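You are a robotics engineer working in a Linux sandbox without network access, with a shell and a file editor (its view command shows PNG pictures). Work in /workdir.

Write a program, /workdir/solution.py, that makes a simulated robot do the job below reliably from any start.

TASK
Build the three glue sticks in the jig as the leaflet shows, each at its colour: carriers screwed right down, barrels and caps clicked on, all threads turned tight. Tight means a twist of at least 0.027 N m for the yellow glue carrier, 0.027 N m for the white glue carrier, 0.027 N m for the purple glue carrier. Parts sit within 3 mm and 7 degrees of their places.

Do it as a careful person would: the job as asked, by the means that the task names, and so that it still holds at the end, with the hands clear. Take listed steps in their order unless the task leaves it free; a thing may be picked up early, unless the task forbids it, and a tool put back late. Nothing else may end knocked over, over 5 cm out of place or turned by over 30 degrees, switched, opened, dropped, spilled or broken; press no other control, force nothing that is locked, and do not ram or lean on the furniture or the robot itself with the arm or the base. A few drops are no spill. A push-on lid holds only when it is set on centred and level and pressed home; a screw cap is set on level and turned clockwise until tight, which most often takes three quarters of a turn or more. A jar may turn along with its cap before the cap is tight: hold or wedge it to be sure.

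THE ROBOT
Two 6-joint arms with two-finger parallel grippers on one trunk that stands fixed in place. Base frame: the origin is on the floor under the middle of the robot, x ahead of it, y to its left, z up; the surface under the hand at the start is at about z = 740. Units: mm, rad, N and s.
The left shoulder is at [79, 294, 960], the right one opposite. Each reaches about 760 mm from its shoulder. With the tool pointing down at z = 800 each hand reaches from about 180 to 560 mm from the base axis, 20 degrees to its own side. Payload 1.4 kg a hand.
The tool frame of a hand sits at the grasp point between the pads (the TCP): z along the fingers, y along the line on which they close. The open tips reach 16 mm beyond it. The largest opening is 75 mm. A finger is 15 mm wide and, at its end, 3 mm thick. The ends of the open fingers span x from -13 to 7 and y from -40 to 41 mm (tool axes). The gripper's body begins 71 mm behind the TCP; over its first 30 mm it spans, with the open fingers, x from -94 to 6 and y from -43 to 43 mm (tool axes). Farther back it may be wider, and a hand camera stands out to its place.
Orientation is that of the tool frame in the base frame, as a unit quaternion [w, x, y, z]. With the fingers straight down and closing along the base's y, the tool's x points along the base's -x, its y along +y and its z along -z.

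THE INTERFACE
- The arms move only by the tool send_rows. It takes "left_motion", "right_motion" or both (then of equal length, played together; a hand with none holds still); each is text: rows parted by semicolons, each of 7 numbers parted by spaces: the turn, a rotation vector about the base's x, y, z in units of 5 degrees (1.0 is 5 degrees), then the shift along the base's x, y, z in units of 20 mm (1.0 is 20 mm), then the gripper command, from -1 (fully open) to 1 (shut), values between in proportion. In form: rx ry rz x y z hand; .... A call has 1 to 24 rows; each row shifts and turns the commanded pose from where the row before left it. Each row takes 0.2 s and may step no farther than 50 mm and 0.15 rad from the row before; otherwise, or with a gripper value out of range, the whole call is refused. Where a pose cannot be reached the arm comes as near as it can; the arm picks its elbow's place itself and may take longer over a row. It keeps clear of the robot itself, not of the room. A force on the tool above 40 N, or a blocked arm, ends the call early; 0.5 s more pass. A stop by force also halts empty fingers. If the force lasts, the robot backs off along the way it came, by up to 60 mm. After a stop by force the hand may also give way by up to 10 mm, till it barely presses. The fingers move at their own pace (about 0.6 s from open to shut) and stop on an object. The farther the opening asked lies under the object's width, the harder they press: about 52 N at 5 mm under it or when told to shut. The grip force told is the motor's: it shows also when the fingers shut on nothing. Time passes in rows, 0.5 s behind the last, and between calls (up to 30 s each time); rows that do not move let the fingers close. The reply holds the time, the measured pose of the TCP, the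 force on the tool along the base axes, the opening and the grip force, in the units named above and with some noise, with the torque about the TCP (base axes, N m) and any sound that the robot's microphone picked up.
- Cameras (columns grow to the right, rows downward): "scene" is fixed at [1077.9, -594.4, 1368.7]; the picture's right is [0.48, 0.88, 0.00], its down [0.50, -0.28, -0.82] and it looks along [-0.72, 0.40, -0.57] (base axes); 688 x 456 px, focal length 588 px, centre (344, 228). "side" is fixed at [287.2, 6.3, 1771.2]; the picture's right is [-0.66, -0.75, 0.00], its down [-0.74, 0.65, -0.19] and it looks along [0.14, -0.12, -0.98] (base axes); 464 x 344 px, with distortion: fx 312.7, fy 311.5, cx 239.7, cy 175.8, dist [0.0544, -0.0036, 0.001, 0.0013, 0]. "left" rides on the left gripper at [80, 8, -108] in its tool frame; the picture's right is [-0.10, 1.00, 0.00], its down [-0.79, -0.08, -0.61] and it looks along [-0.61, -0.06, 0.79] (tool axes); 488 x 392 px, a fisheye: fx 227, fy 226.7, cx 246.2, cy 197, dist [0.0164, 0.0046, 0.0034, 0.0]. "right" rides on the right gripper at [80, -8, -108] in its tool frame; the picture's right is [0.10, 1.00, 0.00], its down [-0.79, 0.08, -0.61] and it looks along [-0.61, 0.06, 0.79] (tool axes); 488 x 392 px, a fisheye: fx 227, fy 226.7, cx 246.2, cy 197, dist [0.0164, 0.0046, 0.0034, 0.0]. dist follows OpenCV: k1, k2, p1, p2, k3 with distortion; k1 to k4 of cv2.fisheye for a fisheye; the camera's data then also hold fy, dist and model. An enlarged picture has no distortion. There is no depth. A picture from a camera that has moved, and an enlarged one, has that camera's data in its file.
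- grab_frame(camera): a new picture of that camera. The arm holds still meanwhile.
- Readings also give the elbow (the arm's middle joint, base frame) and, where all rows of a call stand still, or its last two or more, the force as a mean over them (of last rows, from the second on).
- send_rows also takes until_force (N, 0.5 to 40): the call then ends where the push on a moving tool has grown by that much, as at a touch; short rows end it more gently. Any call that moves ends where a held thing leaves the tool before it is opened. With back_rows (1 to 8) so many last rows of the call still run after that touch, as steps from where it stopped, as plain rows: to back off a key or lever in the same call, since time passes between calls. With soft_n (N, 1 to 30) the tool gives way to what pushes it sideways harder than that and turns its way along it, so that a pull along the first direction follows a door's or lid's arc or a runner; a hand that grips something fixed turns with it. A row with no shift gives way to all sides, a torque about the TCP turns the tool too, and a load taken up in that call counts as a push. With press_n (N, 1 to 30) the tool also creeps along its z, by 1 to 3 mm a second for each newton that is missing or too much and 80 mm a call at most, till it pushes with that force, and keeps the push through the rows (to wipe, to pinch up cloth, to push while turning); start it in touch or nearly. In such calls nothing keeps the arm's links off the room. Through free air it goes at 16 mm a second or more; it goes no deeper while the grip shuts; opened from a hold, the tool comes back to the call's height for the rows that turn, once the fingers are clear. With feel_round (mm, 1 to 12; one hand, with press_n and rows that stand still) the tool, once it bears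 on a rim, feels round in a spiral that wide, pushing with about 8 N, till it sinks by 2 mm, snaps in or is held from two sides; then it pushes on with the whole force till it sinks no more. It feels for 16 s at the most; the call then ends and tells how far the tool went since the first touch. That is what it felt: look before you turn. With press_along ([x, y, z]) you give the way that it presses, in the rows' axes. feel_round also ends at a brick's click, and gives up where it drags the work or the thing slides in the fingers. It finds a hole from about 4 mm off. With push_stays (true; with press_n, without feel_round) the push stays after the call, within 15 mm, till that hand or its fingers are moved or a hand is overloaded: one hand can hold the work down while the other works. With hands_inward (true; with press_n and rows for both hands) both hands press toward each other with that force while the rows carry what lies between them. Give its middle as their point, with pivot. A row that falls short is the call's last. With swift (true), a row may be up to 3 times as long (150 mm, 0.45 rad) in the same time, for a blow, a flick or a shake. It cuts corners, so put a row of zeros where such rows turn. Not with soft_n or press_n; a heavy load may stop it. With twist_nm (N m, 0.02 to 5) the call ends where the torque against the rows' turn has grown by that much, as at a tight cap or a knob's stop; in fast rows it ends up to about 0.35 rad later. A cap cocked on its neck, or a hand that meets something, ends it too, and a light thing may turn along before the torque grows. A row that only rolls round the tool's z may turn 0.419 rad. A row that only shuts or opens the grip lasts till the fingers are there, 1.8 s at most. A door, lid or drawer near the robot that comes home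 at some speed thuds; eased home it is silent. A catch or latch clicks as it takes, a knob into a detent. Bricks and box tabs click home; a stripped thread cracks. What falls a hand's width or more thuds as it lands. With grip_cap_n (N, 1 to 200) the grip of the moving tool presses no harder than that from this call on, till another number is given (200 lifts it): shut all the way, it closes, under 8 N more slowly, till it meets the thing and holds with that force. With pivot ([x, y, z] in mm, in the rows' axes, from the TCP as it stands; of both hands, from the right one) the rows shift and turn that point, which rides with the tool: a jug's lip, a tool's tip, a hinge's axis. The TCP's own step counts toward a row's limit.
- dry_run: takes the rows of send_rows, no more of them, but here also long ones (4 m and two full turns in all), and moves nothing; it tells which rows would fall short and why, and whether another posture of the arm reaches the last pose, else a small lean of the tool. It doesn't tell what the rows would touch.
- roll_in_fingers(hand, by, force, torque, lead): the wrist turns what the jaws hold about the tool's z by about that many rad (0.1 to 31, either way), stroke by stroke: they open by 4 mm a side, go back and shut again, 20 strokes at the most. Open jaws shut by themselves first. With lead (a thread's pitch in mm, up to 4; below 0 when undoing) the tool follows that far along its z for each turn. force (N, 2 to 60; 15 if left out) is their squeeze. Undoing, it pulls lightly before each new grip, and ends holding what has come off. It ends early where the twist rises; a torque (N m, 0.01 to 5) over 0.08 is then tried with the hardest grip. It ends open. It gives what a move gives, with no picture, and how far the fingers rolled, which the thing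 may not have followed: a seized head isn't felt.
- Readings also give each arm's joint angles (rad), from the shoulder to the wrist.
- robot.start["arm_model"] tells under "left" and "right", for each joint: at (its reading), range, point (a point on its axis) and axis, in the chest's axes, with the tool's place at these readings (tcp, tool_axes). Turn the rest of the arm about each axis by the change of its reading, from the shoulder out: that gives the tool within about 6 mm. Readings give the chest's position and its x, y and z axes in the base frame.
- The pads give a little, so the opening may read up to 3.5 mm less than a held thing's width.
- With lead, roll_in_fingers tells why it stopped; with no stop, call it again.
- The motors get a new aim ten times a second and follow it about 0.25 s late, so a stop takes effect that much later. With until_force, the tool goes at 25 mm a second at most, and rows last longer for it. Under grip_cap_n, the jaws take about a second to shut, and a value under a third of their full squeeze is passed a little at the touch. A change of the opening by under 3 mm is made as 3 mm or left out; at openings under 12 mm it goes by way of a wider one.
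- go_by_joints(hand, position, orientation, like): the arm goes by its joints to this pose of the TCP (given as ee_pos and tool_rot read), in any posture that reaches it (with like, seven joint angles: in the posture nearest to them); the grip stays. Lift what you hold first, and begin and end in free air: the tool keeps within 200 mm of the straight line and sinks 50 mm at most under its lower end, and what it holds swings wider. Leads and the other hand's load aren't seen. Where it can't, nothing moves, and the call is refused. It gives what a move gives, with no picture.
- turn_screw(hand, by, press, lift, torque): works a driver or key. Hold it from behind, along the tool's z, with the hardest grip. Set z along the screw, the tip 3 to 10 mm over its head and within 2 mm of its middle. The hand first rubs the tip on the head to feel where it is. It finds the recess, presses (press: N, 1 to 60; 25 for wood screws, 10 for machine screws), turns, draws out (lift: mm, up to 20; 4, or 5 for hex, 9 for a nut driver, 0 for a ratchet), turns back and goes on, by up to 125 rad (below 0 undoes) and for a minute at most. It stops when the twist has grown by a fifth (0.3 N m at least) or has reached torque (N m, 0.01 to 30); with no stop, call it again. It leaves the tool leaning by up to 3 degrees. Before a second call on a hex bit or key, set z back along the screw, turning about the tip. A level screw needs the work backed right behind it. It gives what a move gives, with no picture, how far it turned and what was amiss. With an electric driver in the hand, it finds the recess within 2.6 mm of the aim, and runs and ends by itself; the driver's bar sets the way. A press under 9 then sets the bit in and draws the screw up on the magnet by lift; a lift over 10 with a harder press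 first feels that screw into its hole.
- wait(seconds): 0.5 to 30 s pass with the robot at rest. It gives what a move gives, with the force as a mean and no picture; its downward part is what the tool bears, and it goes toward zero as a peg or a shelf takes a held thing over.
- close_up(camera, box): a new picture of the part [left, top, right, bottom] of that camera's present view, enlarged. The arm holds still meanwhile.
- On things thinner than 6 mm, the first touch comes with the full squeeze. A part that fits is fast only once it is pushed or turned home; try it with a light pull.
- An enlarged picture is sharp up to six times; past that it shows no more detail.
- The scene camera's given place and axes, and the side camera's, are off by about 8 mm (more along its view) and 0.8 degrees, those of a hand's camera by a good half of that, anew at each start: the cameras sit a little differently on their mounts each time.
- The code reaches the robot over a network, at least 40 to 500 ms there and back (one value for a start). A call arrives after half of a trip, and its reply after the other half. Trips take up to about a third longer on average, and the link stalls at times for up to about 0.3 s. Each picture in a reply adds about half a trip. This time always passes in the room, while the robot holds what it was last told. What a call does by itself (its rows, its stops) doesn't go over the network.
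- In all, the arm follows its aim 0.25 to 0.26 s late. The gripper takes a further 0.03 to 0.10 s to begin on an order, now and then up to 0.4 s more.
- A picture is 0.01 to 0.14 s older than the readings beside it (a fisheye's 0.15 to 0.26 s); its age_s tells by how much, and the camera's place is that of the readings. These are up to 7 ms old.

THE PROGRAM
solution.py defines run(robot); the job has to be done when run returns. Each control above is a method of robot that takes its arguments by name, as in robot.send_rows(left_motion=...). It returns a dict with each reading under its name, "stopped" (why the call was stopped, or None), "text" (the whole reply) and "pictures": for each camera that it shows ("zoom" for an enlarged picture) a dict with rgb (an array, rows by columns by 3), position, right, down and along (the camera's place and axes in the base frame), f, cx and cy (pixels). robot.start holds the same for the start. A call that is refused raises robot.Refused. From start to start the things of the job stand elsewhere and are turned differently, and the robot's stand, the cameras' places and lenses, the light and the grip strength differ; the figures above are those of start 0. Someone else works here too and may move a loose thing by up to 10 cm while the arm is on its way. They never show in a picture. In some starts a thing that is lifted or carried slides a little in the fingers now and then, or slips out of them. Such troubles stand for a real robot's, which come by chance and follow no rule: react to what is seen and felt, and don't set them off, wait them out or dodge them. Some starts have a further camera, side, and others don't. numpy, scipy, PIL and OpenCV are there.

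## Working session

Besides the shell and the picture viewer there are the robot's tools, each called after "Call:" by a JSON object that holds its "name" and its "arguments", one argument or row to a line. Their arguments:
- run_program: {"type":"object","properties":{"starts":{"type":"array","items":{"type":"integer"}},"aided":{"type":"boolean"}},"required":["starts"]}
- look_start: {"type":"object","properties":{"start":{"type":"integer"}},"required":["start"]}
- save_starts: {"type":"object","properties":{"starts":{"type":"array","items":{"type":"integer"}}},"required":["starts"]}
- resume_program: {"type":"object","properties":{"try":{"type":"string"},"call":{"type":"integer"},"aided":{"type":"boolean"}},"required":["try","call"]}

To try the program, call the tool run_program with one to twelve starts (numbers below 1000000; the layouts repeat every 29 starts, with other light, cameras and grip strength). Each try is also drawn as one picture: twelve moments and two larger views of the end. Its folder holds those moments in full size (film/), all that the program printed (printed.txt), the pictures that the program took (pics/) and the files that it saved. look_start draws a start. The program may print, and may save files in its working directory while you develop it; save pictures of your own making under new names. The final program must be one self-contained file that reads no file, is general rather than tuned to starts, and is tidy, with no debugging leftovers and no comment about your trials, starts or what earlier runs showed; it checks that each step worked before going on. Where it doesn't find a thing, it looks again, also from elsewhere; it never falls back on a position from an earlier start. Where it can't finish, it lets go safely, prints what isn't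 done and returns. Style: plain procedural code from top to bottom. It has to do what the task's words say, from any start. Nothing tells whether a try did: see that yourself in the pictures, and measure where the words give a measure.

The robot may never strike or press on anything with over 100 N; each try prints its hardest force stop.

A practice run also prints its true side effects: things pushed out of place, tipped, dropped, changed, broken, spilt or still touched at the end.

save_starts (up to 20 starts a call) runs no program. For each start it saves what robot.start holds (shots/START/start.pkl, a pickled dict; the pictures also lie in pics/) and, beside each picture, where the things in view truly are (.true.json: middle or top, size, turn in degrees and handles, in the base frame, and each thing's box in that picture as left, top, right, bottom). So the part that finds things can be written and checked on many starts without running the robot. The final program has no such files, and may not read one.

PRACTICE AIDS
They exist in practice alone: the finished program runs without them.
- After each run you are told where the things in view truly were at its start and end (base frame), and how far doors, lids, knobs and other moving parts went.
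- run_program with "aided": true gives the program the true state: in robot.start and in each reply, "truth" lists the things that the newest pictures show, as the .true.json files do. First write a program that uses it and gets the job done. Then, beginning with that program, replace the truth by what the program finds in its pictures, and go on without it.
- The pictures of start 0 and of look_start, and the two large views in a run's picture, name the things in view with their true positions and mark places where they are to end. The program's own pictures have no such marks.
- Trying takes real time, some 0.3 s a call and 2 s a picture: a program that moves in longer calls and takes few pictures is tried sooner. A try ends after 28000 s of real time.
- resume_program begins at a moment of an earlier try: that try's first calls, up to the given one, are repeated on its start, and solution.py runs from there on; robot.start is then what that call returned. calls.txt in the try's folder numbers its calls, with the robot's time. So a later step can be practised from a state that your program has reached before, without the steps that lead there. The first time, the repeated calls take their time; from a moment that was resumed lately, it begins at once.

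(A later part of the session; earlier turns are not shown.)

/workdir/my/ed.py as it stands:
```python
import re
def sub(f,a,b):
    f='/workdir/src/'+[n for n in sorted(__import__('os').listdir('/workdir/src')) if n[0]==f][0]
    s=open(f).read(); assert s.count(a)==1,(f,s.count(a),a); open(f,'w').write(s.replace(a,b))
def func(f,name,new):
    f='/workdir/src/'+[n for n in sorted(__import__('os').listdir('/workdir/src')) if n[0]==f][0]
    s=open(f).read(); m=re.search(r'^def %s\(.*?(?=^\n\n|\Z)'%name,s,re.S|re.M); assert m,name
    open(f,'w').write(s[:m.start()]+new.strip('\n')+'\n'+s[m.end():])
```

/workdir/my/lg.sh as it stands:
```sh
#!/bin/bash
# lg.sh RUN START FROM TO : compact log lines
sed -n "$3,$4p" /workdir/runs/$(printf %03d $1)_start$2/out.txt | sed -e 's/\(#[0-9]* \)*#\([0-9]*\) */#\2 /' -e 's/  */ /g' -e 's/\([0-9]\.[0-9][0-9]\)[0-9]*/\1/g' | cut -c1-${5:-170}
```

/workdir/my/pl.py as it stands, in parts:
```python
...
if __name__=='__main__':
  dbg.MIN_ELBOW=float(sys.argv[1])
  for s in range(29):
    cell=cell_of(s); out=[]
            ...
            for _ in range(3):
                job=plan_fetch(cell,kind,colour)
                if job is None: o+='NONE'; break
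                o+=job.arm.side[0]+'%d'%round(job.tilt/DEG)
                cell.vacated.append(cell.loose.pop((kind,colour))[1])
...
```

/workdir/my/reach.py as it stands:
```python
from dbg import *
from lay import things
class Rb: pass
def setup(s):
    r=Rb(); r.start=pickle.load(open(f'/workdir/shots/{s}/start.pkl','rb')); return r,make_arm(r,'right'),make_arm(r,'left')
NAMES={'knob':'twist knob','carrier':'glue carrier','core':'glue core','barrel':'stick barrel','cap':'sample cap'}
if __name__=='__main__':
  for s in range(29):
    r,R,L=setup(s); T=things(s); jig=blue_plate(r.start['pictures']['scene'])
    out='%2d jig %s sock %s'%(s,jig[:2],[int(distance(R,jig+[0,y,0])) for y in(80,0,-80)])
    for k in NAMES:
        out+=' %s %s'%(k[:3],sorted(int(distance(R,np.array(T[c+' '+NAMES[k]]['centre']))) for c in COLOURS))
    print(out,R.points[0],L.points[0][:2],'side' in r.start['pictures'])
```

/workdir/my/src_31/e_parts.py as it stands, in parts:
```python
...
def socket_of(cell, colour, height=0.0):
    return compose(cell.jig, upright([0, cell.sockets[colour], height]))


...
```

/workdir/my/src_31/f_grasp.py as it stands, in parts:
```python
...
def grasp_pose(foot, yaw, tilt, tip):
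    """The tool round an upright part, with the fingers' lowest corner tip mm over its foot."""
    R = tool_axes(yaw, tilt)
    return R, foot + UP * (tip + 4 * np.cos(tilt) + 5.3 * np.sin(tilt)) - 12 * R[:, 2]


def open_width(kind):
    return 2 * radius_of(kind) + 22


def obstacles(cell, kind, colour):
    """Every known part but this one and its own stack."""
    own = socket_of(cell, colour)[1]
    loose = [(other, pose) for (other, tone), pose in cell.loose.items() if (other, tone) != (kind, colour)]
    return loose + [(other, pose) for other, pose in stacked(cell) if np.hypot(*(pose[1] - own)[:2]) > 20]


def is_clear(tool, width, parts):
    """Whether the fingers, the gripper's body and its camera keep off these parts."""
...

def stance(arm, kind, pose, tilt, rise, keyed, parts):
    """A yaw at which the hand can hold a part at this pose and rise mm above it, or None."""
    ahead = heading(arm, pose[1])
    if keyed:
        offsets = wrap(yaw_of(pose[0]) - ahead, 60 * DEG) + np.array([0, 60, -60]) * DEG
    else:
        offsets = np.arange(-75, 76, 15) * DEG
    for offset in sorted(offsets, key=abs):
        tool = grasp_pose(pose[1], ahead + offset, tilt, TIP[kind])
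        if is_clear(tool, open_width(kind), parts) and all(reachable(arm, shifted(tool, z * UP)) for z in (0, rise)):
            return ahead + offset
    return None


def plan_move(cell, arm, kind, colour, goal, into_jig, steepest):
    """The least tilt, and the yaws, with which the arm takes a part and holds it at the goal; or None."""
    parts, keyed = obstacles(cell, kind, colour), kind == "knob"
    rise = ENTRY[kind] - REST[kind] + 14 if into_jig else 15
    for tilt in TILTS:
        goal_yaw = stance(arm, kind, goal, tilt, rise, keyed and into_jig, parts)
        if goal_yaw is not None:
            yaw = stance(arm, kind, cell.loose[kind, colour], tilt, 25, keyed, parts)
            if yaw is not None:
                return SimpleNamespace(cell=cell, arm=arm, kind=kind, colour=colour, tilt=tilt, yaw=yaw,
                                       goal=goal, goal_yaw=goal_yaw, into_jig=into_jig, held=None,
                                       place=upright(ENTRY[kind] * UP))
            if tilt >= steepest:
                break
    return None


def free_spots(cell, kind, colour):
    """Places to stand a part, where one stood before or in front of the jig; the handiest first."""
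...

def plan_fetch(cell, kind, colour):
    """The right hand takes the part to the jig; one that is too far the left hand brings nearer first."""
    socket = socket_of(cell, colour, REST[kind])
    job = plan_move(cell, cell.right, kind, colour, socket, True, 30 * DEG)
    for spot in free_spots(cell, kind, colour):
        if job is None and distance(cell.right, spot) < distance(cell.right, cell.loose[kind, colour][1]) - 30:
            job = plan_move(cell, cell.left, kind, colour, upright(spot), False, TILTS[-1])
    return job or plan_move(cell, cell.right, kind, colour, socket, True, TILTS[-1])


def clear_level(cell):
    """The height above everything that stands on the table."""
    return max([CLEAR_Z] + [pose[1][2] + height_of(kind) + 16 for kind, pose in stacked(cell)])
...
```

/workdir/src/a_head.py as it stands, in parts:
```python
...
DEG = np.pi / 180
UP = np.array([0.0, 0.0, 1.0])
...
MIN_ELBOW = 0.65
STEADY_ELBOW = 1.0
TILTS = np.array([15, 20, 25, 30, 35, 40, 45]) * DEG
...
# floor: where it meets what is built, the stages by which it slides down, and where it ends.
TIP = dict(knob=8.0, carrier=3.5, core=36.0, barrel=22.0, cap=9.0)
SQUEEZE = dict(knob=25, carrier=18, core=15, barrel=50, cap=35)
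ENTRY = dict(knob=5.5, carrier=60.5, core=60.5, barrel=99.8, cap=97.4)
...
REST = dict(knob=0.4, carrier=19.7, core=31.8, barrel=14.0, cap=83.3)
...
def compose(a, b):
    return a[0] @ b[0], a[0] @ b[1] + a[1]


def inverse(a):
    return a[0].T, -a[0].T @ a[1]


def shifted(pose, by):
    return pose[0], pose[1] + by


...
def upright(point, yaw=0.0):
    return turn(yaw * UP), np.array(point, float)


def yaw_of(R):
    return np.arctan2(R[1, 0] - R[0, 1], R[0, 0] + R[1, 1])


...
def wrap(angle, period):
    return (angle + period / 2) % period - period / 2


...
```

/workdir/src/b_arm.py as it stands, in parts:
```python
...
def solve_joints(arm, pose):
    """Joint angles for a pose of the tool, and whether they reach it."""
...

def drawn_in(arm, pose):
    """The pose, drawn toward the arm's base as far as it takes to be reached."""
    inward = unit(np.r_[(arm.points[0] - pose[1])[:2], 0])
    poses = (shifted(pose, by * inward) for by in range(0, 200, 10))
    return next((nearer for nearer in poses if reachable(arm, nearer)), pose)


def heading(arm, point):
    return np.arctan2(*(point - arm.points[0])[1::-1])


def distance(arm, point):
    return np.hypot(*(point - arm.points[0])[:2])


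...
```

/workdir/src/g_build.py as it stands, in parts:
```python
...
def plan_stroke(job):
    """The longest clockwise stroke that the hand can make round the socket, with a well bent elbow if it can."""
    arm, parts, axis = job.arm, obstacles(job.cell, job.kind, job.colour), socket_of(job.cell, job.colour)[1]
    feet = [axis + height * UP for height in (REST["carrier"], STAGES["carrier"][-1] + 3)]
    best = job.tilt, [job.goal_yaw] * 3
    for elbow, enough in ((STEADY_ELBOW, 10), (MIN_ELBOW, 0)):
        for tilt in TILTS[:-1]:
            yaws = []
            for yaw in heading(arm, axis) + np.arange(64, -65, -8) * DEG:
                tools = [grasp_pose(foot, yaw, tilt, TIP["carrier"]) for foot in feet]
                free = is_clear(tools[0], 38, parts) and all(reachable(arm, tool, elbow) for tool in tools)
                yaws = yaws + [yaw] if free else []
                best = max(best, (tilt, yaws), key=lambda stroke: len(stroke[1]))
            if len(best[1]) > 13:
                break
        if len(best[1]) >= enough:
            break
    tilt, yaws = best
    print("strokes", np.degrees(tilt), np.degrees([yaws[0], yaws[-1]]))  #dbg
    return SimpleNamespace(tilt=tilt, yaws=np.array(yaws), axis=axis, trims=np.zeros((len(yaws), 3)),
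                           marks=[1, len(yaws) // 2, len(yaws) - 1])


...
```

```bash
cd /workdir && bash my/lg.sh 37 72 296 326 170; grep -E '^\s+\[(71[0-9]|72[0-9]|730) ' runs/037_start101/calls_full.txt | cut -c1-420
```

```text
INSTALLED carrier purple True 19.70
CHECKPOINT core_yellow call 734
== plan core yellow left [ 30. -23.74 -42.5 ] [450.24 -57.39 743.96] t 1488.0
#302 seen left [('core', 'purple', 74, [602.0, 142.0, 744.0]), ('core', 'yellow', 77, [577.0, 71.0, 744.0])]
#303 gauge core [575.87 70.74 745.11] ax [-0.09 -0.06] yaw 0.0 0.96
#304 gauge core [575.8 70.33 744.97] ax [-0.06 -0.04] yaw 0.0 0.94
gripped core yellow held [22.27 -0. 46.68] ax [-30.16 0.02] yaw 23.6 y -0.50 opening 23.2
#305 lifted [22.54 -0.2 46.18] ax [-30.27 0.19] yaw 23.0 0.99
set down [452.66 -57.5 741.08] goal [450.24 -57.39 743.96] steps 6 force 0.6 [ 1.2 -1.2 2.3]
== plan core yellow right [25. 31.68 28.9 ] [555.19 -26.49 784.44] t 1538.2
#306 seen right [('core', 'yellow', 72, [450.0, -56.0, 744.0])]
#307 gauge core [450.32 -53.76 741.07] ax [-0.21 -0.37] yaw -0.0 0.98
#308 gauge core [450.56 -54.03 740.3 ] ax [-0.12 -0.27] yaw -0.0 0.97
gripped core yellow held [17.78 -0. 48.06] ax [-24.69 -0.01] yaw -31.5 y -1.48 opening 23.0
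#309 lifted [17.08 -0.13 47.33] ax [-24.61 0.09] yaw -32.0 0.97
moving [-0.83 -0.75 -0.17]
#311 sight [-1.27 -1.4 76.69] lean [-0.7 -0.5] yaw -2.5 m 0.98 0.97 held [17.02 -0.03 47.28] F [-9.8 -5.8 -1.5]
#313 sight [-2.95 -3.11 68.81] lean [-0.22 -0.06] yaw -2.5 m 0.99 0.97 held [16.88 0.02 47.29] F [-8.7 -6. -1.4]
 [781 1577s] send_rows r {} [567.2, -8.5, 873.8] F [8.1, 5.2, -0.3] T [-0.04, 0.08, 0.0] op 23.0 14.3 stopped in row 4 (right hand): the force on the tool passed its limi
moving [1.3 0.36 2.19]
#315 sight [-5.45 -4.31 60.41] lean [0.16 0.06] yaw -2.5 m 0.99 0.97 held [16.59 0.05 47.29] F [7.6 3.9 2.8]
 [785 1582s] send_rows r {} [564.5, -10.2, 864.0] F [-3.6, -1.7, -2.2] T [-0.01, -0.04, -0.03] op 23.2 15.2 stopped in row 3 (right hand): the force on the tool passed it
moving [ 0.02 -0.27 1.96]
#317 sight [-20.79 -11.46 47.44] lean [20.04 11.81] yaw -2.4 m 0.97 0.53 held [25.92 0.44 46.26] F [8.2 3.6 0.5]
#318 !! put aside core yellow
lifted [25.92 0.44 46.26] ax [-45.97 0.34] yaw -32.4 0.53
set down [448.82 -57.72 736.6 ] goal [449.92 -55.91 743.79] steps 8 force 1.0 [ 0.6 0.9 -2. ]
== plan core yellow right [30. 31.91 29.07] [567.05 -17.99 789.61] t 1612.6
#319 seen right []
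!! gone ('core', 'yellow')
#328 seen right []
  [711 1394s] send_rows r {} [455.9, -44.6, 846.2] F [-0.6, -1.3, 0.9] T [-0.01, 0.02, 0.0] op 46.9 0.0  
  [713 1396s] send_rows r {} [456.3, -41.3, 810.2] F [0.4, 0.1, 1.0] T [-0.03, 0.02, 0.02] op 46.9 0.1  
  [715 1398s] send_rows r {} [456.7, -41.8, 802.5] F [-0.3, -1.0, 1.3] T [0.01, 0.03, 0.02] op 46.9 0.0  
  [716 1401s] send_rows r {'grip_cap_n': 15} [457.2, -41.5, 801.4] F [0.5, 0.4, 1.5] T [0.0, 0.05, 0.02] op 23.2 14.4  
  [717 1402s] send_rows r {} [457.2, -41.5, 801.3] F [0.6, 0.9, 1.4] T [0.02, 0.05, 0.01] op 23.2 14.1  
  [718 1404s] send_rows r {} [457.0, -42.0, 818.7] F [0.4, 0.3, -1.6] T [0.03, -0.01, 0.03] op 23.2 14.5  
  [720 1407s] send_rows r {} [561.6, -12.6, 890.8] F [-9.4, -5.9, -1.3] T [0.06, -0.06, 0.0] op 22.9 12.2  
  [722 1411s] send_rows r {} [532.7, -28.0, 837.1] F [-0.7, -0.3, 1.1] T [-0.01, -0.1, -0.06] op 22.9 13.0 stopped in row 5 (right hand): the force on the tool passed its limit at 40 N (the readings are from after the stop); the commanded pose is now the measured one right hand out of reach, approached as far as the arm can: row 4 (row 4: the arm can't take that pose from this posture; short by 4.0 mm and 0.017 rad) 
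  [724 1413s] send_rows r {} [531.1, -28.8, 833.4] F [8.3, 3.8, -0.6] T [-0.02, 0.06, 0.0] op 22.9 12.8  
  [726 1415s] send_rows r {} [508.3, -41.3, 809.2] F [-2.0, -1.3, -3.4] T [0.0, 0.01, -0.03] op 22.9 12.0 stopped in row 3 (right hand): the force on the tool passed its limit at 40 N (the readings are from after the stop); the commanded pose is now the measured one stopped in row 3 (right hand): the force on the tool passed its limit at 40 N (the readings are from after the stop); the commanded pose is now the measu
  [727 1418s] send_rows r {} [467.6, -36.4, 844.6] F [1.5, 0.3, 1.0] T [-0.01, -0.04, -0.01] op 22.9 13.0  
  [728 1420s] send_rows r {} [465.3, -36.8, 836.5] F [0.5, 0.7, -0.9] T [-0.01, 0.01, 0.0] op 22.9 12.7  
  [729 1421s] send_rows r {} [465.8, -36.9, 834.7] F [0.0, -0.1, 1.7] T [0.01, 0.04, 0.04] op 22.9 12.9  
  [730 1423s] send_rows r {} [465.9, -36.4, 835.5] F [0.9, 0.3, -0.6] T [-0.01, 0.01, 0.01] op 22.9 12.5  
```

```bash
cd /workdir && python3 - <<'E'
import sys; sys.path.insert(0,'my')
from ed import *
func('b','reachable','''
def elbow_bend(arm, pose):
    """The elbow's bend at a pose; 0 if the arm misses it, its wrist is at a stop or its camera at the trunk."""
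    eye = compose(pose, arm.mount)[1]
    if pose[1][0] < 190 or eye[0] < 200 and (eye[2] < 900 or distance(arm, eye) < 100):
        return 0.0
    joints, reached = solve_joints(arm, compose(inverse(arm.frame), pose))
    joints -= arm.offsets
    return joints[2] if reached and (abs(joints - arm.limits.T)[:, 3:] > 0.08).all() else 0.0


def reachable(arm, pose, bend=MIN_ELBOW):
    return elbow_bend(arm, pose) > bend
''')
sub('b','if reachable(arm, nearer)), pose)','if reachable(arm, nearer, bend)), pose)')
sub('b','def drawn_in(arm, pose):','def drawn_in(arm, pose, bend=MIN_ELBOW):')
func('f','stance','''
def stance(arm, kind, pose, tilt, rise, keyed, parts):
    """A yaw at which the hand can hold a part at this pose and rise mm above it, with the elbow's bend; or None."""
    ahead = heading(arm, pose[1])
    if keyed:
        offsets = wrap(yaw_of(pose[0]) - ahead, 60 * DEG) + np.array([0, 60, -60]) * DEG
    else:
        offsets = np.arange(-75, 76, 15) * DEG
    for offset in sorted(offsets, key=abs):
        tool = grasp_pose(pose[1], ahead + offset, tilt, TIP[kind])
        if is_clear(tool, open_width(kind), parts):
            bend = min(elbow_bend(arm, shifted(tool, z * UP)) for z in (0, rise))
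            if bend > MIN_ELBOW:
                return SimpleNamespace(yaw=ahead + offset, bend=bend)
    return None
''')
func('f','plan_move','''
def plan_move(cell, arm, kind, colour, goal, into_jig):
    """How the arm takes a part and holds it at the goal, with a well bent elbow and little tilt; or None."""
    parts, keyed, jobs = obstacles(cell, kind, colour), kind == "knob", []
    rise = ENTRY[kind] - REST[kind] + 14 if into_jig else 15
    for tilt in TILTS:
        there = stance(arm, kind, goal, tilt, rise, keyed and into_jig, parts)
        here = there and stance(arm, kind, cell.loose[kind, colour], tilt, 25, keyed, parts)
        if here:
            bend = min(here.bend + 0.1, there.bend, STEADY_ELBOW)
            jobs.append(SimpleNamespace(cell=cell, arm=arm, kind=kind, colour=colour, tilt=tilt, yaw=here.yaw,
                                        goal=goal, goal_yaw=there.yaw, into_jig=into_jig, held=None,
                                        place=upright(ENTRY[kind] * UP), ease=bend - 1.2 * tilt ** 2,
                                        strained=here.bend < min(there.bend, 0.8) or tilt > 32 * DEG))
            jobs[-1].bends = here.bend, there.bend  #dbg
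            if bend == STEADY_ELBOW:
                break
    return max(jobs, key=lambda job: job.ease, default=None)
''')
func('f','plan_fetch','''
def plan_fetch(cell, kind, colour):
    """The right hand takes the part to the jig; one that is too far the left hand brings nearer first."""
    direct = plan_move(cell, cell.right, kind, colour, socket_of(cell, colour, REST[kind]), True)
    far = distance(cell.right, cell.loose[kind, colour][1])
    if direct is None or direct.strained:
        for spot in free_spots(cell, kind, colour):
            relay = distance(cell.right, spot) < far - 30 and plan_move(cell, cell.left, kind, colour, upright(spot), False)
            if relay and (direct is None or relay.ease > direct.ease):
                return relay
    return direct
''')
sub('a','core=36.0, barrel=22.0','core=28.0, barrel=22.0')
E
cd my; sed -i "s/o+=job.arm.side\[0\]+'%d'%round(job.tilt\/DEG)/o+=job.arm.side[0]+'%d(%d,%d)'%(round(job.tilt\/DEG),*np.round(np.array(job.bends)*10))/; s/  dbg.MIN_ELBOW=float(sys.argv\[1\])/  pass/; s/for s in range(29):/for s in range(int(sys.argv[1]),29,2):/" pl.py; (python3 pl.py 0 > pl0.txt &  python3 pl.py 1 > pl1.txt; wait); sort -n pl0.txt pl1.txt | cut -d']' -f2 | sed 's/(/:/g; s/)//g' | nl -v0 | sed 's/^ *//'
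```

```text
0	 r15:12,16 r25:9,17 l15:14,13r15:12,16 r15:15,14 r20:11,16 l15:19,18r15:15,16 r20:9,15 l20:8,19r15:14,15 l20:8,19r15:14,15 r15:12,14 r15:11,12 r20:10,16 r15:19,14 r15:18,15 r15:16,12
1	 l15:13,11r15:17,12 l15:13,11r20:18,11 l15:12,11r15:17,14 r25:10,12 l15:18,11r15:17,11 l15:17,11r15:17,13 l25:10,15r20:18,9 l25:10,15r15:17,13 l25:9,15r15:17,11 r25:16,10 r15:12,9 r15:12,12 r15:20,12 r15:19,10 r25:21,11
2	 r20:9,18 r25:8,17 l15:23,17r15:20,19 r15:14,14 r15:11,17 r25:11,21 l15:14,17r15:20,13 l15:17,17r15:20,18 l15:19,17r15:20,16 r15:17,12 r15:17,15 r15:17,17 r15:23,17 r15:23,16 r15:23,13
3	 r15:12,14 r15:10,14 r20:8,15 r15:17,13 r15:15,13 r15:13,13 r25:8,15 r30:8,17 l15:12,11r15:17,13 r20:10,13 r25:11,15 r30:10,16 r15:17,12 r15:16,12 r15:13,12
4	 r20:9,19 r30:10,19 l15:23,14r15:21,20 r15:14,15 r15:10,17 r25:10,21 l15:15,14r15:21,15 l15:18,14r15:21,18 l15:20,14r15:21,17 r15:18,16 r15:16,14 r15:14,17 r15:23,16 r15:22,18 r15:19,14
5	 r25:9,21 r30:9,20 l15:23,13r15:23,21 r15:12,17 r15:9,19 r25:10,22 l15:14,13r15:22,16 l15:17,13r15:22,19 l15:19,13r15:22,18 r15:18,15 r15:18,18 r15:17,17 r15:24,19 r15:23,16 r15:23,18
6	 r25:9,16 l20:17,11r15:18,10 l20:17,11r15:18,14 r20:11,11 l20:22,11r15:18,12 l20:21,11r15:18,13 l20:12,10r20:19,10 l20:12,10r15:17,13 l20:12,10r15:17,11 r15:14,10 r25:15,11 r20:10,13 r15:20,11 r15:18,12 r20:17,10
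7	 r20:10,11 l15:14,12r25:12,10 l15:14,12r20:10,12 r25:16,10 r20:8,10 l15:19,17r20:14,11 r30:8,11 l20:9,18r20:14,10 l20:10,18r25:15,11 r25:9,11 r30:11,10 r30:9,12 r30:19,11 r20:16,9 r25:16,11
8	 r30:8,12 l20:17,11r35:18,10 l20:18,11r20:14,11 l20:18,11r35:18,10 r30:10,12 l20:22,11r20:14,10 l25:10,13r35:18,10 l20:11,11r25:16,11 l20:13,11r30:17,11 r30:17,10 r40:19,11 r25:15,10 r30:23,10 r25:22,11 r35:23,9
9	 r15:10,15 r30:9,16 l15:21,15r15:18,17 r15:13,11 r20:9,15 l15:25,15r15:18,16 r25:10,14 l15:16,15r15:18,15 l15:17,15r15:18,13 r15:18,12 r20:18,11 r15:14,15 r15:23,13 r15:22,15 r20:20,11
10	 r15:12,14 r25:10,17 l25:12,11r15:12,14 r15:15,13 r15:10,14 r30:10,18 r20:9,14 r35:10,18 l35:9,19r15:15,13 r20:9,14 r25:9,15 r35:9,18 r15:16,13 r15:14,12 r15:10,12
11	 l20:16,10r20:15,9 l20:16,10r30:17,10 l20:16,10r15:14,10 r30:11,10 l20:21,10r25:17,11 l20:20,10r20:16,11 l20:11,9r30:18,9 l20:11,9r20:15,10 l20:10,9r25:17,10 r30:16,11 r35:16,10 r25:11,11 r25:21,10 r20:19,10 r35:21,11
12	 r15:11,17 r25:8,17 l15:23,15r15:21,19 r15:14,14 r20:10,18 l15:26,15r15:21,18 r20:9,15 l15:19,14r15:20,18 l15:20,14r15:20,16 r15:19,15 r15:18,13 r15:16,17 r15:24,16 r15:23,17 r15:21,13
13	 r30:10,21 l20:16,9r15:22,16 l20:16,9r15:22,18 r20:9,17 l20:21,9r15:22,17 l20:20,9r15:22,18 l25:12,11r15:22,15 l25:13,11r15:22,17 l25:12,11r15:22,17 r15:15,16 r15:14,14 r15:12,16 r15:21,16 r15:20,17 r15:19,15
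14	 l25:15,10r30:17,11 l25:15,10r40:19,10 l25:14,10r20:14,9 l25:20,11r35:19,9 l25:20,11r30:18,10 l25:19,11r25:16,11 l30:10,12r40:20,11 l30:10,12r25:16,10 l30:9,12r30:17,10 r35:17,11 r40:17,10 r30:12,11 r30:22,9 r25:19,10 r40:21,10
15	 l25:15,9r20:17,11 l25:16,9r25:18,10 l25:17,9r15:15,11 r25:11,10 r30:8,14 l25:22,9r15:16,10 l30:10,11r25:18,9 l30:13,11r20:17,11 l30:14,11r20:17,10 r25:15,11 r30:15,10 r20:9,10 r25:21,11 r20:19,11 r30:19,11
16	 r15:11,13 r20:8,13 l30:15,10r15:11,13 r15:16,10 r15:12,12 r20:9,14 r30:10,15 r35:9,18 l35:10,16r15:15,11 r15:13,10 r20:11,11 r30:9,15 r15:18,11 r15:14,11 r20:11,11
17	 r15:11,16 r25:9,17 l15:14,11r15:11,17 r15:15,14 r15:9,15 r30:9,20 r25:10,16 l25:10,19r15:14,15 l20:9,18r15:14,15 r15:11,14 r15:9,12 r25:11,17 r15:19,14 r15:17,15 r15:15,13
18	 r25:10,16 l35:21,11r15:18,11 l35:22,11r15:18,13 r15:11,10 r25:10,15 l15:22,19r15:11,11 l15:8,19r15:11,9 l15:11,19r15:11,12 l15:12,19r15:11,11 r15:12,10 r20:12,10 r25:10,14 r15:19,11 r15:17,12 r20:15,11
19	 r25:10,19 l15:16,11r15:21,15 l15:17,11r15:21,18 r15:11,14 r25:9,19 l15:21,11r15:21,17 l20:11,13r15:21,13 l15:11,11r15:21,17 l15:12,11r15:21,16 r15:13,15 r15:13,12 r15:12,16 r15:20,15 r15:20,16 r15:19,13
20	 r25:10,18 l15:20,14r15:19,12 l15:20,14r15:19,17 r15:10,11 r30:10,18 l15:24,14r15:19,16 r30:8,16 l15:15,14r15:19,16 l15:15,14r15:19,14 r15:17,13 r15:17,10 r15:16,15 r15:23,13 r15:23,15 r15:22,10
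21	 l15:11,13r15:19,15 l15:14,13r15:19,12 l15:16,13r15:19,17 r25:10,15 l15:18,14r15:19,14 l15:20,14r15:19,16 l25:8,16r15:19,11 l20:10,15r15:19,16 l15:10,13r15:19,14 r15:13,10 r15:13,13 r15:13,15 r15:20,15 r15:20,13 r15:20,10
22	 r15:10,14 r25:9,15 l25:17,9r15:19,15 r15:15,11 r15:10,13 r25:9,17 r30:10,15 l25:9,17r15:14,13 l20:9,15r15:14,12 r15:14,11 r20:14,11 r20:10,14 r15:20,12 r15:18,13 r20:16,11
23	 r20:10,15 r30:10,15 l20:18,10r15:18,15 r15:14,10 r15:8,12 r30:9,18 l25:11,19r20:15,11 l15:9,17r15:13,13 l15:11,17r15:13,12 r20:11,13 r20:10,10 r20:9,14 r15:17,11 r15:17,13 r20:17,11
24	 r15:10,16 r30:9,18 l25:17,10r15:21,17 r15:13,14 r20:9,17 l15:19,18r15:13,16 r25:9,16 l20:9,19r15:13,16 l20:10,19r15:13,15 r15:11,14 r15:9,13 r20:9,16 r15:19,15 r15:17,15 r15:15,13
25	 r20:8,15 r25:9,15 r30:9,18 r15:14,11 r15:12,13 r15:10,13 l30:10,17r15:14,10 l15:9,12r15:14,13 l15:14,12r15:14,12 r20:9,13 r25:9,13 r30:8,16 r15:16,11 r15:14,12 r15:12,9
26	 r20:9,19 r30:10,20 l30:19,9r15:22,18 r15:14,16 r15:11,17 r20:9,18 l30:8,17r15:13,15 l25:11,15r15:13,16 l15:10,12r15:13,16 r15:12,15 r20:9,16 r35:10,20 r15:17,16 r15:14,16 r20:10,16
27	 r25:9,17 l20:19,10r15:19,11 l20:20,10r15:19,15 r15:11,11 r25:10,16 l20:24,10r15:19,14 l20:12,10r15:18,10 l20:15,10r15:18,14 l20:16,10r15:18,13 r15:11,11 r20:13,11 r15:10,13 r15:19,12 r15:19,13 r20:19,11
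28	 r15:9,13 r30:10,16 l20:14,11r15:9,14 r15:14,10 r20:11,14 r30:9,17 r30:10,15 l30:10,19r15:14,12 l25:9,17r15:14,11 r25:10,12 r25:9,14 r25:9,14 r15:15,12 r20:16,11 r15:15,11
```

```bash
cd /workdir && wc -l src/*.py && cat mk.sh && cat src/a_head.py src/b_arm.py
```

```text
  122 src/a_head.py
  196 src/b_arm.py
  244 src/c_vision.py
   98 src/d_jig.py
  135 src/e_parts.py
  231 src/f_grasp.py
  338 src/g_build.py
 1364 total
#!/bin/bash
# mk.sh: development build; mk.sh final: clean build; mk.sh NAME: development build with my/NAME.py
cd /workdir
if [ "$1" = final ]; then cat src/*.py | grep -v '  #dbg$' > solution.py
elif [ -z "$1" ]; then cat src/*.py my/dev.py > solution.py
else cat src/*.py my/dev.py my/$1.py > solution.py; fi
python3 -m py_compile solution.py
"""Build three glue sticks in the jig: knobs, carriers, cores, barrels, caps.

Lengths are in mm, angles in rad, forces in N. A pose is a pair (R, p) in the base frame.
"""
from types import SimpleNamespace

import cv2
import numpy as np
from scipy.optimize import least_squares
from scipy.spatial.transform import Rotation

DEG = np.pi / 180
UP = np.array([0.0, 0.0, 1.0])
TABLE_Z = 740.0
TRAY_Z = 744.0
CLEAR_Z = 844.0
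MIN_ELBOW = 0.65
STEADY_ELBOW = 1.0
TILTS = np.array([15, 20, 25, 30, 35, 40, 45]) * DEG
JOINT_STIFFNESS = np.array([150, 360, 450, 11, 11, 10]) * 1000.0
COLOURS = ("yellow", "white", "purple")

# The jig, from the floor of its middle socket: x away from the labels, y along the row.
JIG_Z = 752.0
SOCKET_PITCH = 80.0
SOCKET_DEPTH = 5.5
SOCKET_FLATS = (13.85, 20.43)
LABEL = (-42.0, -27.0, 18.0)

# The parts in the leaflet's order, from the middle of their foot: outline as (radius, height),
# the rims that show, and the knob's hexagon as (half width across flats, height).
SHAPES = {
    "knob": dict(outline=[(13.0, 13.0), (13.0, 17.5), (11.4, 19.0), (2.6, 19.0), (2.6, 56.5), (1.2, 60.0)],
                 rims=[(11.4, 19.0), (1.2, 60.0)], hexagon=(13.5, 13.0)),
    "carrier": dict(outline=[(12.12, 0.0), (12.12, 11.75)], rims=[(12.12, 0.0), (12.12, 11.75), (4.0, 11.75)]),
    "core": dict(outline=[(12.25, 0.0), (12.25, 66.0), (10.45, 68.0)],
                 rims=[(12.25, 0.0), (12.25, 66.0), (10.45, 68.0)]),
    "barrel": dict(outline=[(15.73, 0.0), (15.73, 69.8), (14.28, 69.8), (14.28, 83.3)],
                   rims=[(15.73, 0.0), (15.73, 3.45), (15.73, 69.8), (14.28, 83.3), (13.1, 83.3)]),
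    "cap": dict(outline=[(16.6, 0.0), (16.6, 27.9), (15.6, 28.9)], rims=[(16.6, 0.0), (16.6, 27.9), (15.6, 28.9)]),
}
KINDS = tuple(SHAPES)

# How a part is held (fingertips over its foot, squeeze), and its foot's height over the socket's
# floor: where it meets what is built, the stages by which it slides down, and where it ends.
TIP = dict(knob=8.0, carrier=3.5, core=28.0, barrel=22.0, cap=9.0)
SQUEEZE = dict(knob=25, carrier=18, core=15, barrel=50, cap=35)
ENTRY = dict(knob=5.5, carrier=60.5, core=60.5, barrel=99.8, cap=97.4)
STAGES = dict(knob=[1.2], carrier=[54.0, 45.0], core=[52.0, 31.5], barrel=[93.0, 37.0, 27.0, 20.5], cap=[92.0, 85.8])
REST = dict(knob=0.4, carrier=19.7, core=31.8, barrel=14.0, cap=83.3)
THREAD_PITCH = 7.0
HARDEST_PUSH = 33.0

# A finger's outline as the hand's camera sees it, in tool axes with y counted outward from the pad.
FINGER = np.array([[-45.55, 1.93, -28.5], [-17.97, 0.06, 2.04], [-5.32, 0.06, 16.0], [5.32, 0.05, 16.0],
                   [5.67, 2.69, 16.73], [5.9, 7.6, -11.45], [5.94, 21.35, -44.45]])


# ---------------------------------------------------------------- geometry

def turn(vector):
    return Rotation.from_rotvec(vector).as_matrix()


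def turn_of(R):
    return Rotation.from_matrix(R).as_rotvec()


def unit(v):
    return v / (np.linalg.norm(v, axis=-1, keepdims=True) + 1e-12)


def compose(a, b):
    return a[0] @ b[0], a[0] @ b[1] + a[1]


def inverse(a):
    return a[0].T, -a[0].T @ a[1]


def shifted(pose, by):
    return pose[0], pose[1] + by


def raised_to(pose, z):
    return pose[0], np.r_[pose[1][:2], max(pose[1][2], z)]


def upright(point, yaw=0.0):
    return turn(yaw * UP), np.array(point, float)


def yaw_of(R):
    return np.arctan2(R[1, 0] - R[0, 1], R[0, 0] + R[1, 1])


def lean_of(R):
    return np.arctan2(np.hypot(R[0, 2], R[1, 2]), R[2, 2])


def levelled(R):
    """The orientation turned upright by the shortest way."""
    return turn(unit(np.cross(R[:, 2], UP)) * lean_of(R)) @ R


def wrap(angle, period):
    return (angle + period / 2) % period - period / 2


def tool_axes(yaw, tilt):
    """Fingers pointing down, tilted forward by tilt, with forward at the heading yaw."""
    return turn(yaw * UP) @ turn([0, -tilt, 0]) @ np.diag([-1.0, 1.0, -1.0])


def height_of(kind):
    return SHAPES[kind]["outline"][-1][1]


def radius_of(kind):
    return SHAPES[kind].get("hexagon", SHAPES[kind]["outline"][0])[0]


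# ---------------------------------------------------------------- the arms

JOINTS = [0, 1, 3, 4, 5, 6]


def camera_pose(pic):
    axes = np.array([pic["right"], pic["down"], pic["along"]], float).T
    return Rotation.from_matrix(axes).as_matrix(), np.array(pic["position"], float)


def make_arm(robot, side):
    start = robot.start
    model = {key: np.array(value, float) for key, value in start["arm_model"][side].items()}
    chest = np.array(start["chest axes"], float).T, np.array(start["chest position"], float)
    arm = SimpleNamespace(robot=robot, side=side, lens=start["pictures"][side], heard="", parked=False)
    arm.offsets, arm.frame = np.zeros(6), upright([0, 0, 0])
    arm.axes = unit(model["axis"][JOINTS]) @ chest[0].T
    arm.points = model["point"][JOINTS] @ chest[0].T + chest[1]
    arm.at, arm.limits = model["at"][JOINTS], model["range"][JOINTS]
    arm.tool_at = compose(chest, (Rotation.from_matrix(model["tool_axes"].T).as_matrix(), model["tcp"]))
    take_readings(arm, start)
    arm.mount_given = compose(inverse(arm.read), camera_pose(arm.lens))
    arm.mount = arm.mount_given
    arm.aim, arm.width = arm.read, arm.opening
    return arm


def take_readings(arm, reply):
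    w, x, y, z = reply[arm.side + "_tool_rot"]
    arm.read = Rotation.from_quat([x, y, z, w]).as_matrix(), np.array(reply[arm.side + "_ee_pos"], float)
    arm.joints = np.array(reply[arm.side + "_joint angles"], float)[JOINTS]
    arm.force = np.array(reply[arm.side + "_ft_force"], float)
    arm.opening = reply[arm.side + "_opening"]
    arm.heard += reply["text"].partition("heard:")[2]


def forward(arm, joints):
    """The tool's pose at these joint angles, and its slopes (shift, then turn) by each joint."""
    chain, axes, points = (np.eye(3), np.zeros(3)), [], []
    for axis, point, R in zip(arm.axes, arm.points, turn(arm.axes * (joints - arm.at)[:, None])):
        axes.append(chain[0] @ axis)
        points.append(chain[0] @ point + chain[1])
        chain = compose(chain, (R, point - R @ point))
    pose = compose(chain, arm.tool_at)
    return pose, np.c_[np.cross(axes, pose[1] - np.array(points)), axes].T


def solve_joints(arm, pose):
    """Joint angles for a pose of the tool, and whether they reach it."""
    joints, scale = arm.at.copy(), np.array([200, 200, 200, 1, 1, 1])
    for _ in range(40):
        (R, p), slopes = forward(arm, joints)
        miss, slopes = np.r_[pose[1] - p, turn_of(pose[0] @ R.T)] / scale, slopes / scale[:, None]
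        if np.linalg.norm(miss) < 1e-3:
            return joints, True
        change = slopes.T @ np.linalg.solve(slopes @ slopes.T + 2e-3 * np.eye(6), miss)
        joints = np.clip(joints + change / max(1, abs(change).max() / 0.4), *arm.limits.T)
    return joints, False


def correction(arm, joints, offsets):
    """The motion that takes the hand from where it is read to where it truly is."""
    return compose(forward(arm, joints + offsets)[0], inverse(forward(arm, joints)[0]))


def tool_pose(arm):
    return compose(arm.frame, compose(correction(arm, arm.joints, arm.offsets), arm.read))


def as_read(arm, pose):
    pose = compose(inverse(arm.frame), pose)
    joints = solve_joints(arm, pose)[0] - arm.offsets
    return compose(inverse(correction(arm, joints, arm.offsets)), pose)


def elbow_bend(arm, pose):
    """The elbow's bend at a pose; 0 if the arm misses it, its wrist is at a stop or its camera at the trunk."""
    eye = compose(pose, arm.mount)[1]
    if pose[1][0] < 190 or eye[0] < 200 and (eye[2] < 900 or distance(arm, eye) < 100):
        return 0.0
    joints, reached = solve_joints(arm, compose(inverse(arm.frame), pose))
    joints -= arm.offsets
    return joints[2] if reached and (abs(joints - arm.limits.T)[:, 3:] > 0.08).all() else 0.0


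def reachable(arm, pose, bend=MIN_ELBOW):
    return elbow_bend(arm, pose) > bend


def drawn_in(arm, pose, bend=MIN_ELBOW):
    """The pose, drawn toward the arm's base as far as it takes to be reached."""
    inward = unit(np.r_[(arm.points[0] - pose[1])[:2], 0])
    poses = (shifted(pose, by * inward) for by in range(0, 200, 10))
    return next((nearer for nearer in poses if reachable(arm, nearer, bend)), pose)


def heading(arm, point):
    return np.arctan2(*(point - arm.points[0])[1::-1])


def distance(arm, point):
    return np.hypot(*(point - arm.points[0])[:2])


def rows_between(a, b, step_mm, step_turn):
    spin, shift = turn_of(b[0] @ a[0].T), b[1] - a[1]
    count = int(max(1, np.ceil(np.linalg.norm(shift) / step_mm), np.ceil(np.linalg.norm(spin) / step_turn)))
    return [np.r_[spin / (5 * DEG), shift / 20] / count] * count


def send(arm, rows, **options):
    """Play rows at the present grip. Tells whether all of them ran."""
    grip = float(np.clip(1 - 2 * arm.width / 75, -1, 1))
    for first in range(0, len(rows), 24):
        part = rows[first:first + 24]
        text = "; ".join(" ".join("%.5f" % value for value in (*row, grip)) for row in part)
        reply = arm.robot.send_rows(**{arm.side + "_motion": text}, **options)
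        take_readings(arm, reply)
        for row in part:
            arm.aim = turn(row[:3] * 5 * DEG) @ arm.aim[0], arm.aim[1] + row[3:] * 20
        if reply["stopped"] or "out of reach" in reply["text"]:
            arm.aim = arm.read
            return False
    return True


STILL = np.zeros(6)


def follow(arm, aims, step_mm, step_turn, rest=2):
    """Lead the arm's aim in straight lines through these aims, and let it rest."""
    rows = [row for a, b in zip([arm.aim] + aims, aims) for row in rows_between(a, b, step_mm, step_turn)]
    return send(arm, rows + [STILL] * rest)


def move(arm, *poses, step_mm=30.0):
    """Take the tool from where it stands through true poses."""
    arm.aim, arm.parked = arm.read, False
    return follow(arm, [as_read(arm, pose) for pose in poses], step_mm, 0.12)


def nudge(arm, by, step_mm=5.0):
    return send(arm, rows_between(upright([0, 0, 0]), upright(by), step_mm, 1) + [STILL] * 2)


def travel(arm, goal, z):
    """Go up to the height z, across, and down to the goal."""
    here = tool_pose(arm)
    start = raised_to(here, min(z, here[1][2] + 20))
    return move(arm, *(drawn_in(arm, pose) for pose in (start, raised_to(here, z), raised_to(goal, z))), goal)


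def park(arm):
    """Swing the arm out to its own side, clear of the other one's work."""
    outward = np.sign(arm.points[0][1]) * 65 * DEG
    place = np.r_[arm.points[0][:2] + 300 * np.array([np.cos(outward), np.sin(outward)]), 1000]
    if not arm.parked:
        arm.parked = travel(arm, (tool_axes(outward, 15 * DEG), place), CLEAR_Z + 70)


def set_grip(arm, width, **options):
    arm.width = width
    send(arm, [STILL], **options)


# ---------------------------------------------------------------- the hand cameras

def placed(pic, pose):
    (right, down, along), position = pose[0].T, pose[1]
    return dict(pic, right=right, down=down, along=along, position=position)


def still_picture(arm, box=None):
    """A picture of the hand's camera, or of a box in its view, taken when the arm has come to rest."""
    for _ in range(5):
        before = arm.read[1]
        reply = arm.robot.close_up(camera=arm.side, box=box) if box else arm.robot.grab_frame(camera=arm.side)
        pic = reply["pictures"]["zoom" if box else arm.side]
        arm.read = compose(camera_pose(pic), inverse(arm.mount_given))
        if np.linalg.norm(arm.read[1] - before) < 1.0:
            break
        print("moving", arm.read[1] - before)  #dbg
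        send(arm, [STILL] * 2)
    tool = tool_pose(arm)
    return dict(placed(pic, compose(tool, arm.mount)), tool=tool, opening=arm.opening)


def close_picture(arm, point, radius):
    """An enlarged picture of the ball of this radius round a point."""
    lens = placed(arm.lens, compose(tool_pose(arm), arm.mount))
    size = np.array(lens["rgb"].shape[1::-1])
    half = np.clip(lens["f"] * np.arctan(radius / np.linalg.norm(point - lens["position"])), 42, 150)
    middle = np.clip(project(lens, point), half, size - half)
    return still_picture(arm, [int(value) for value in (*(middle - half), *(middle + half))])
```

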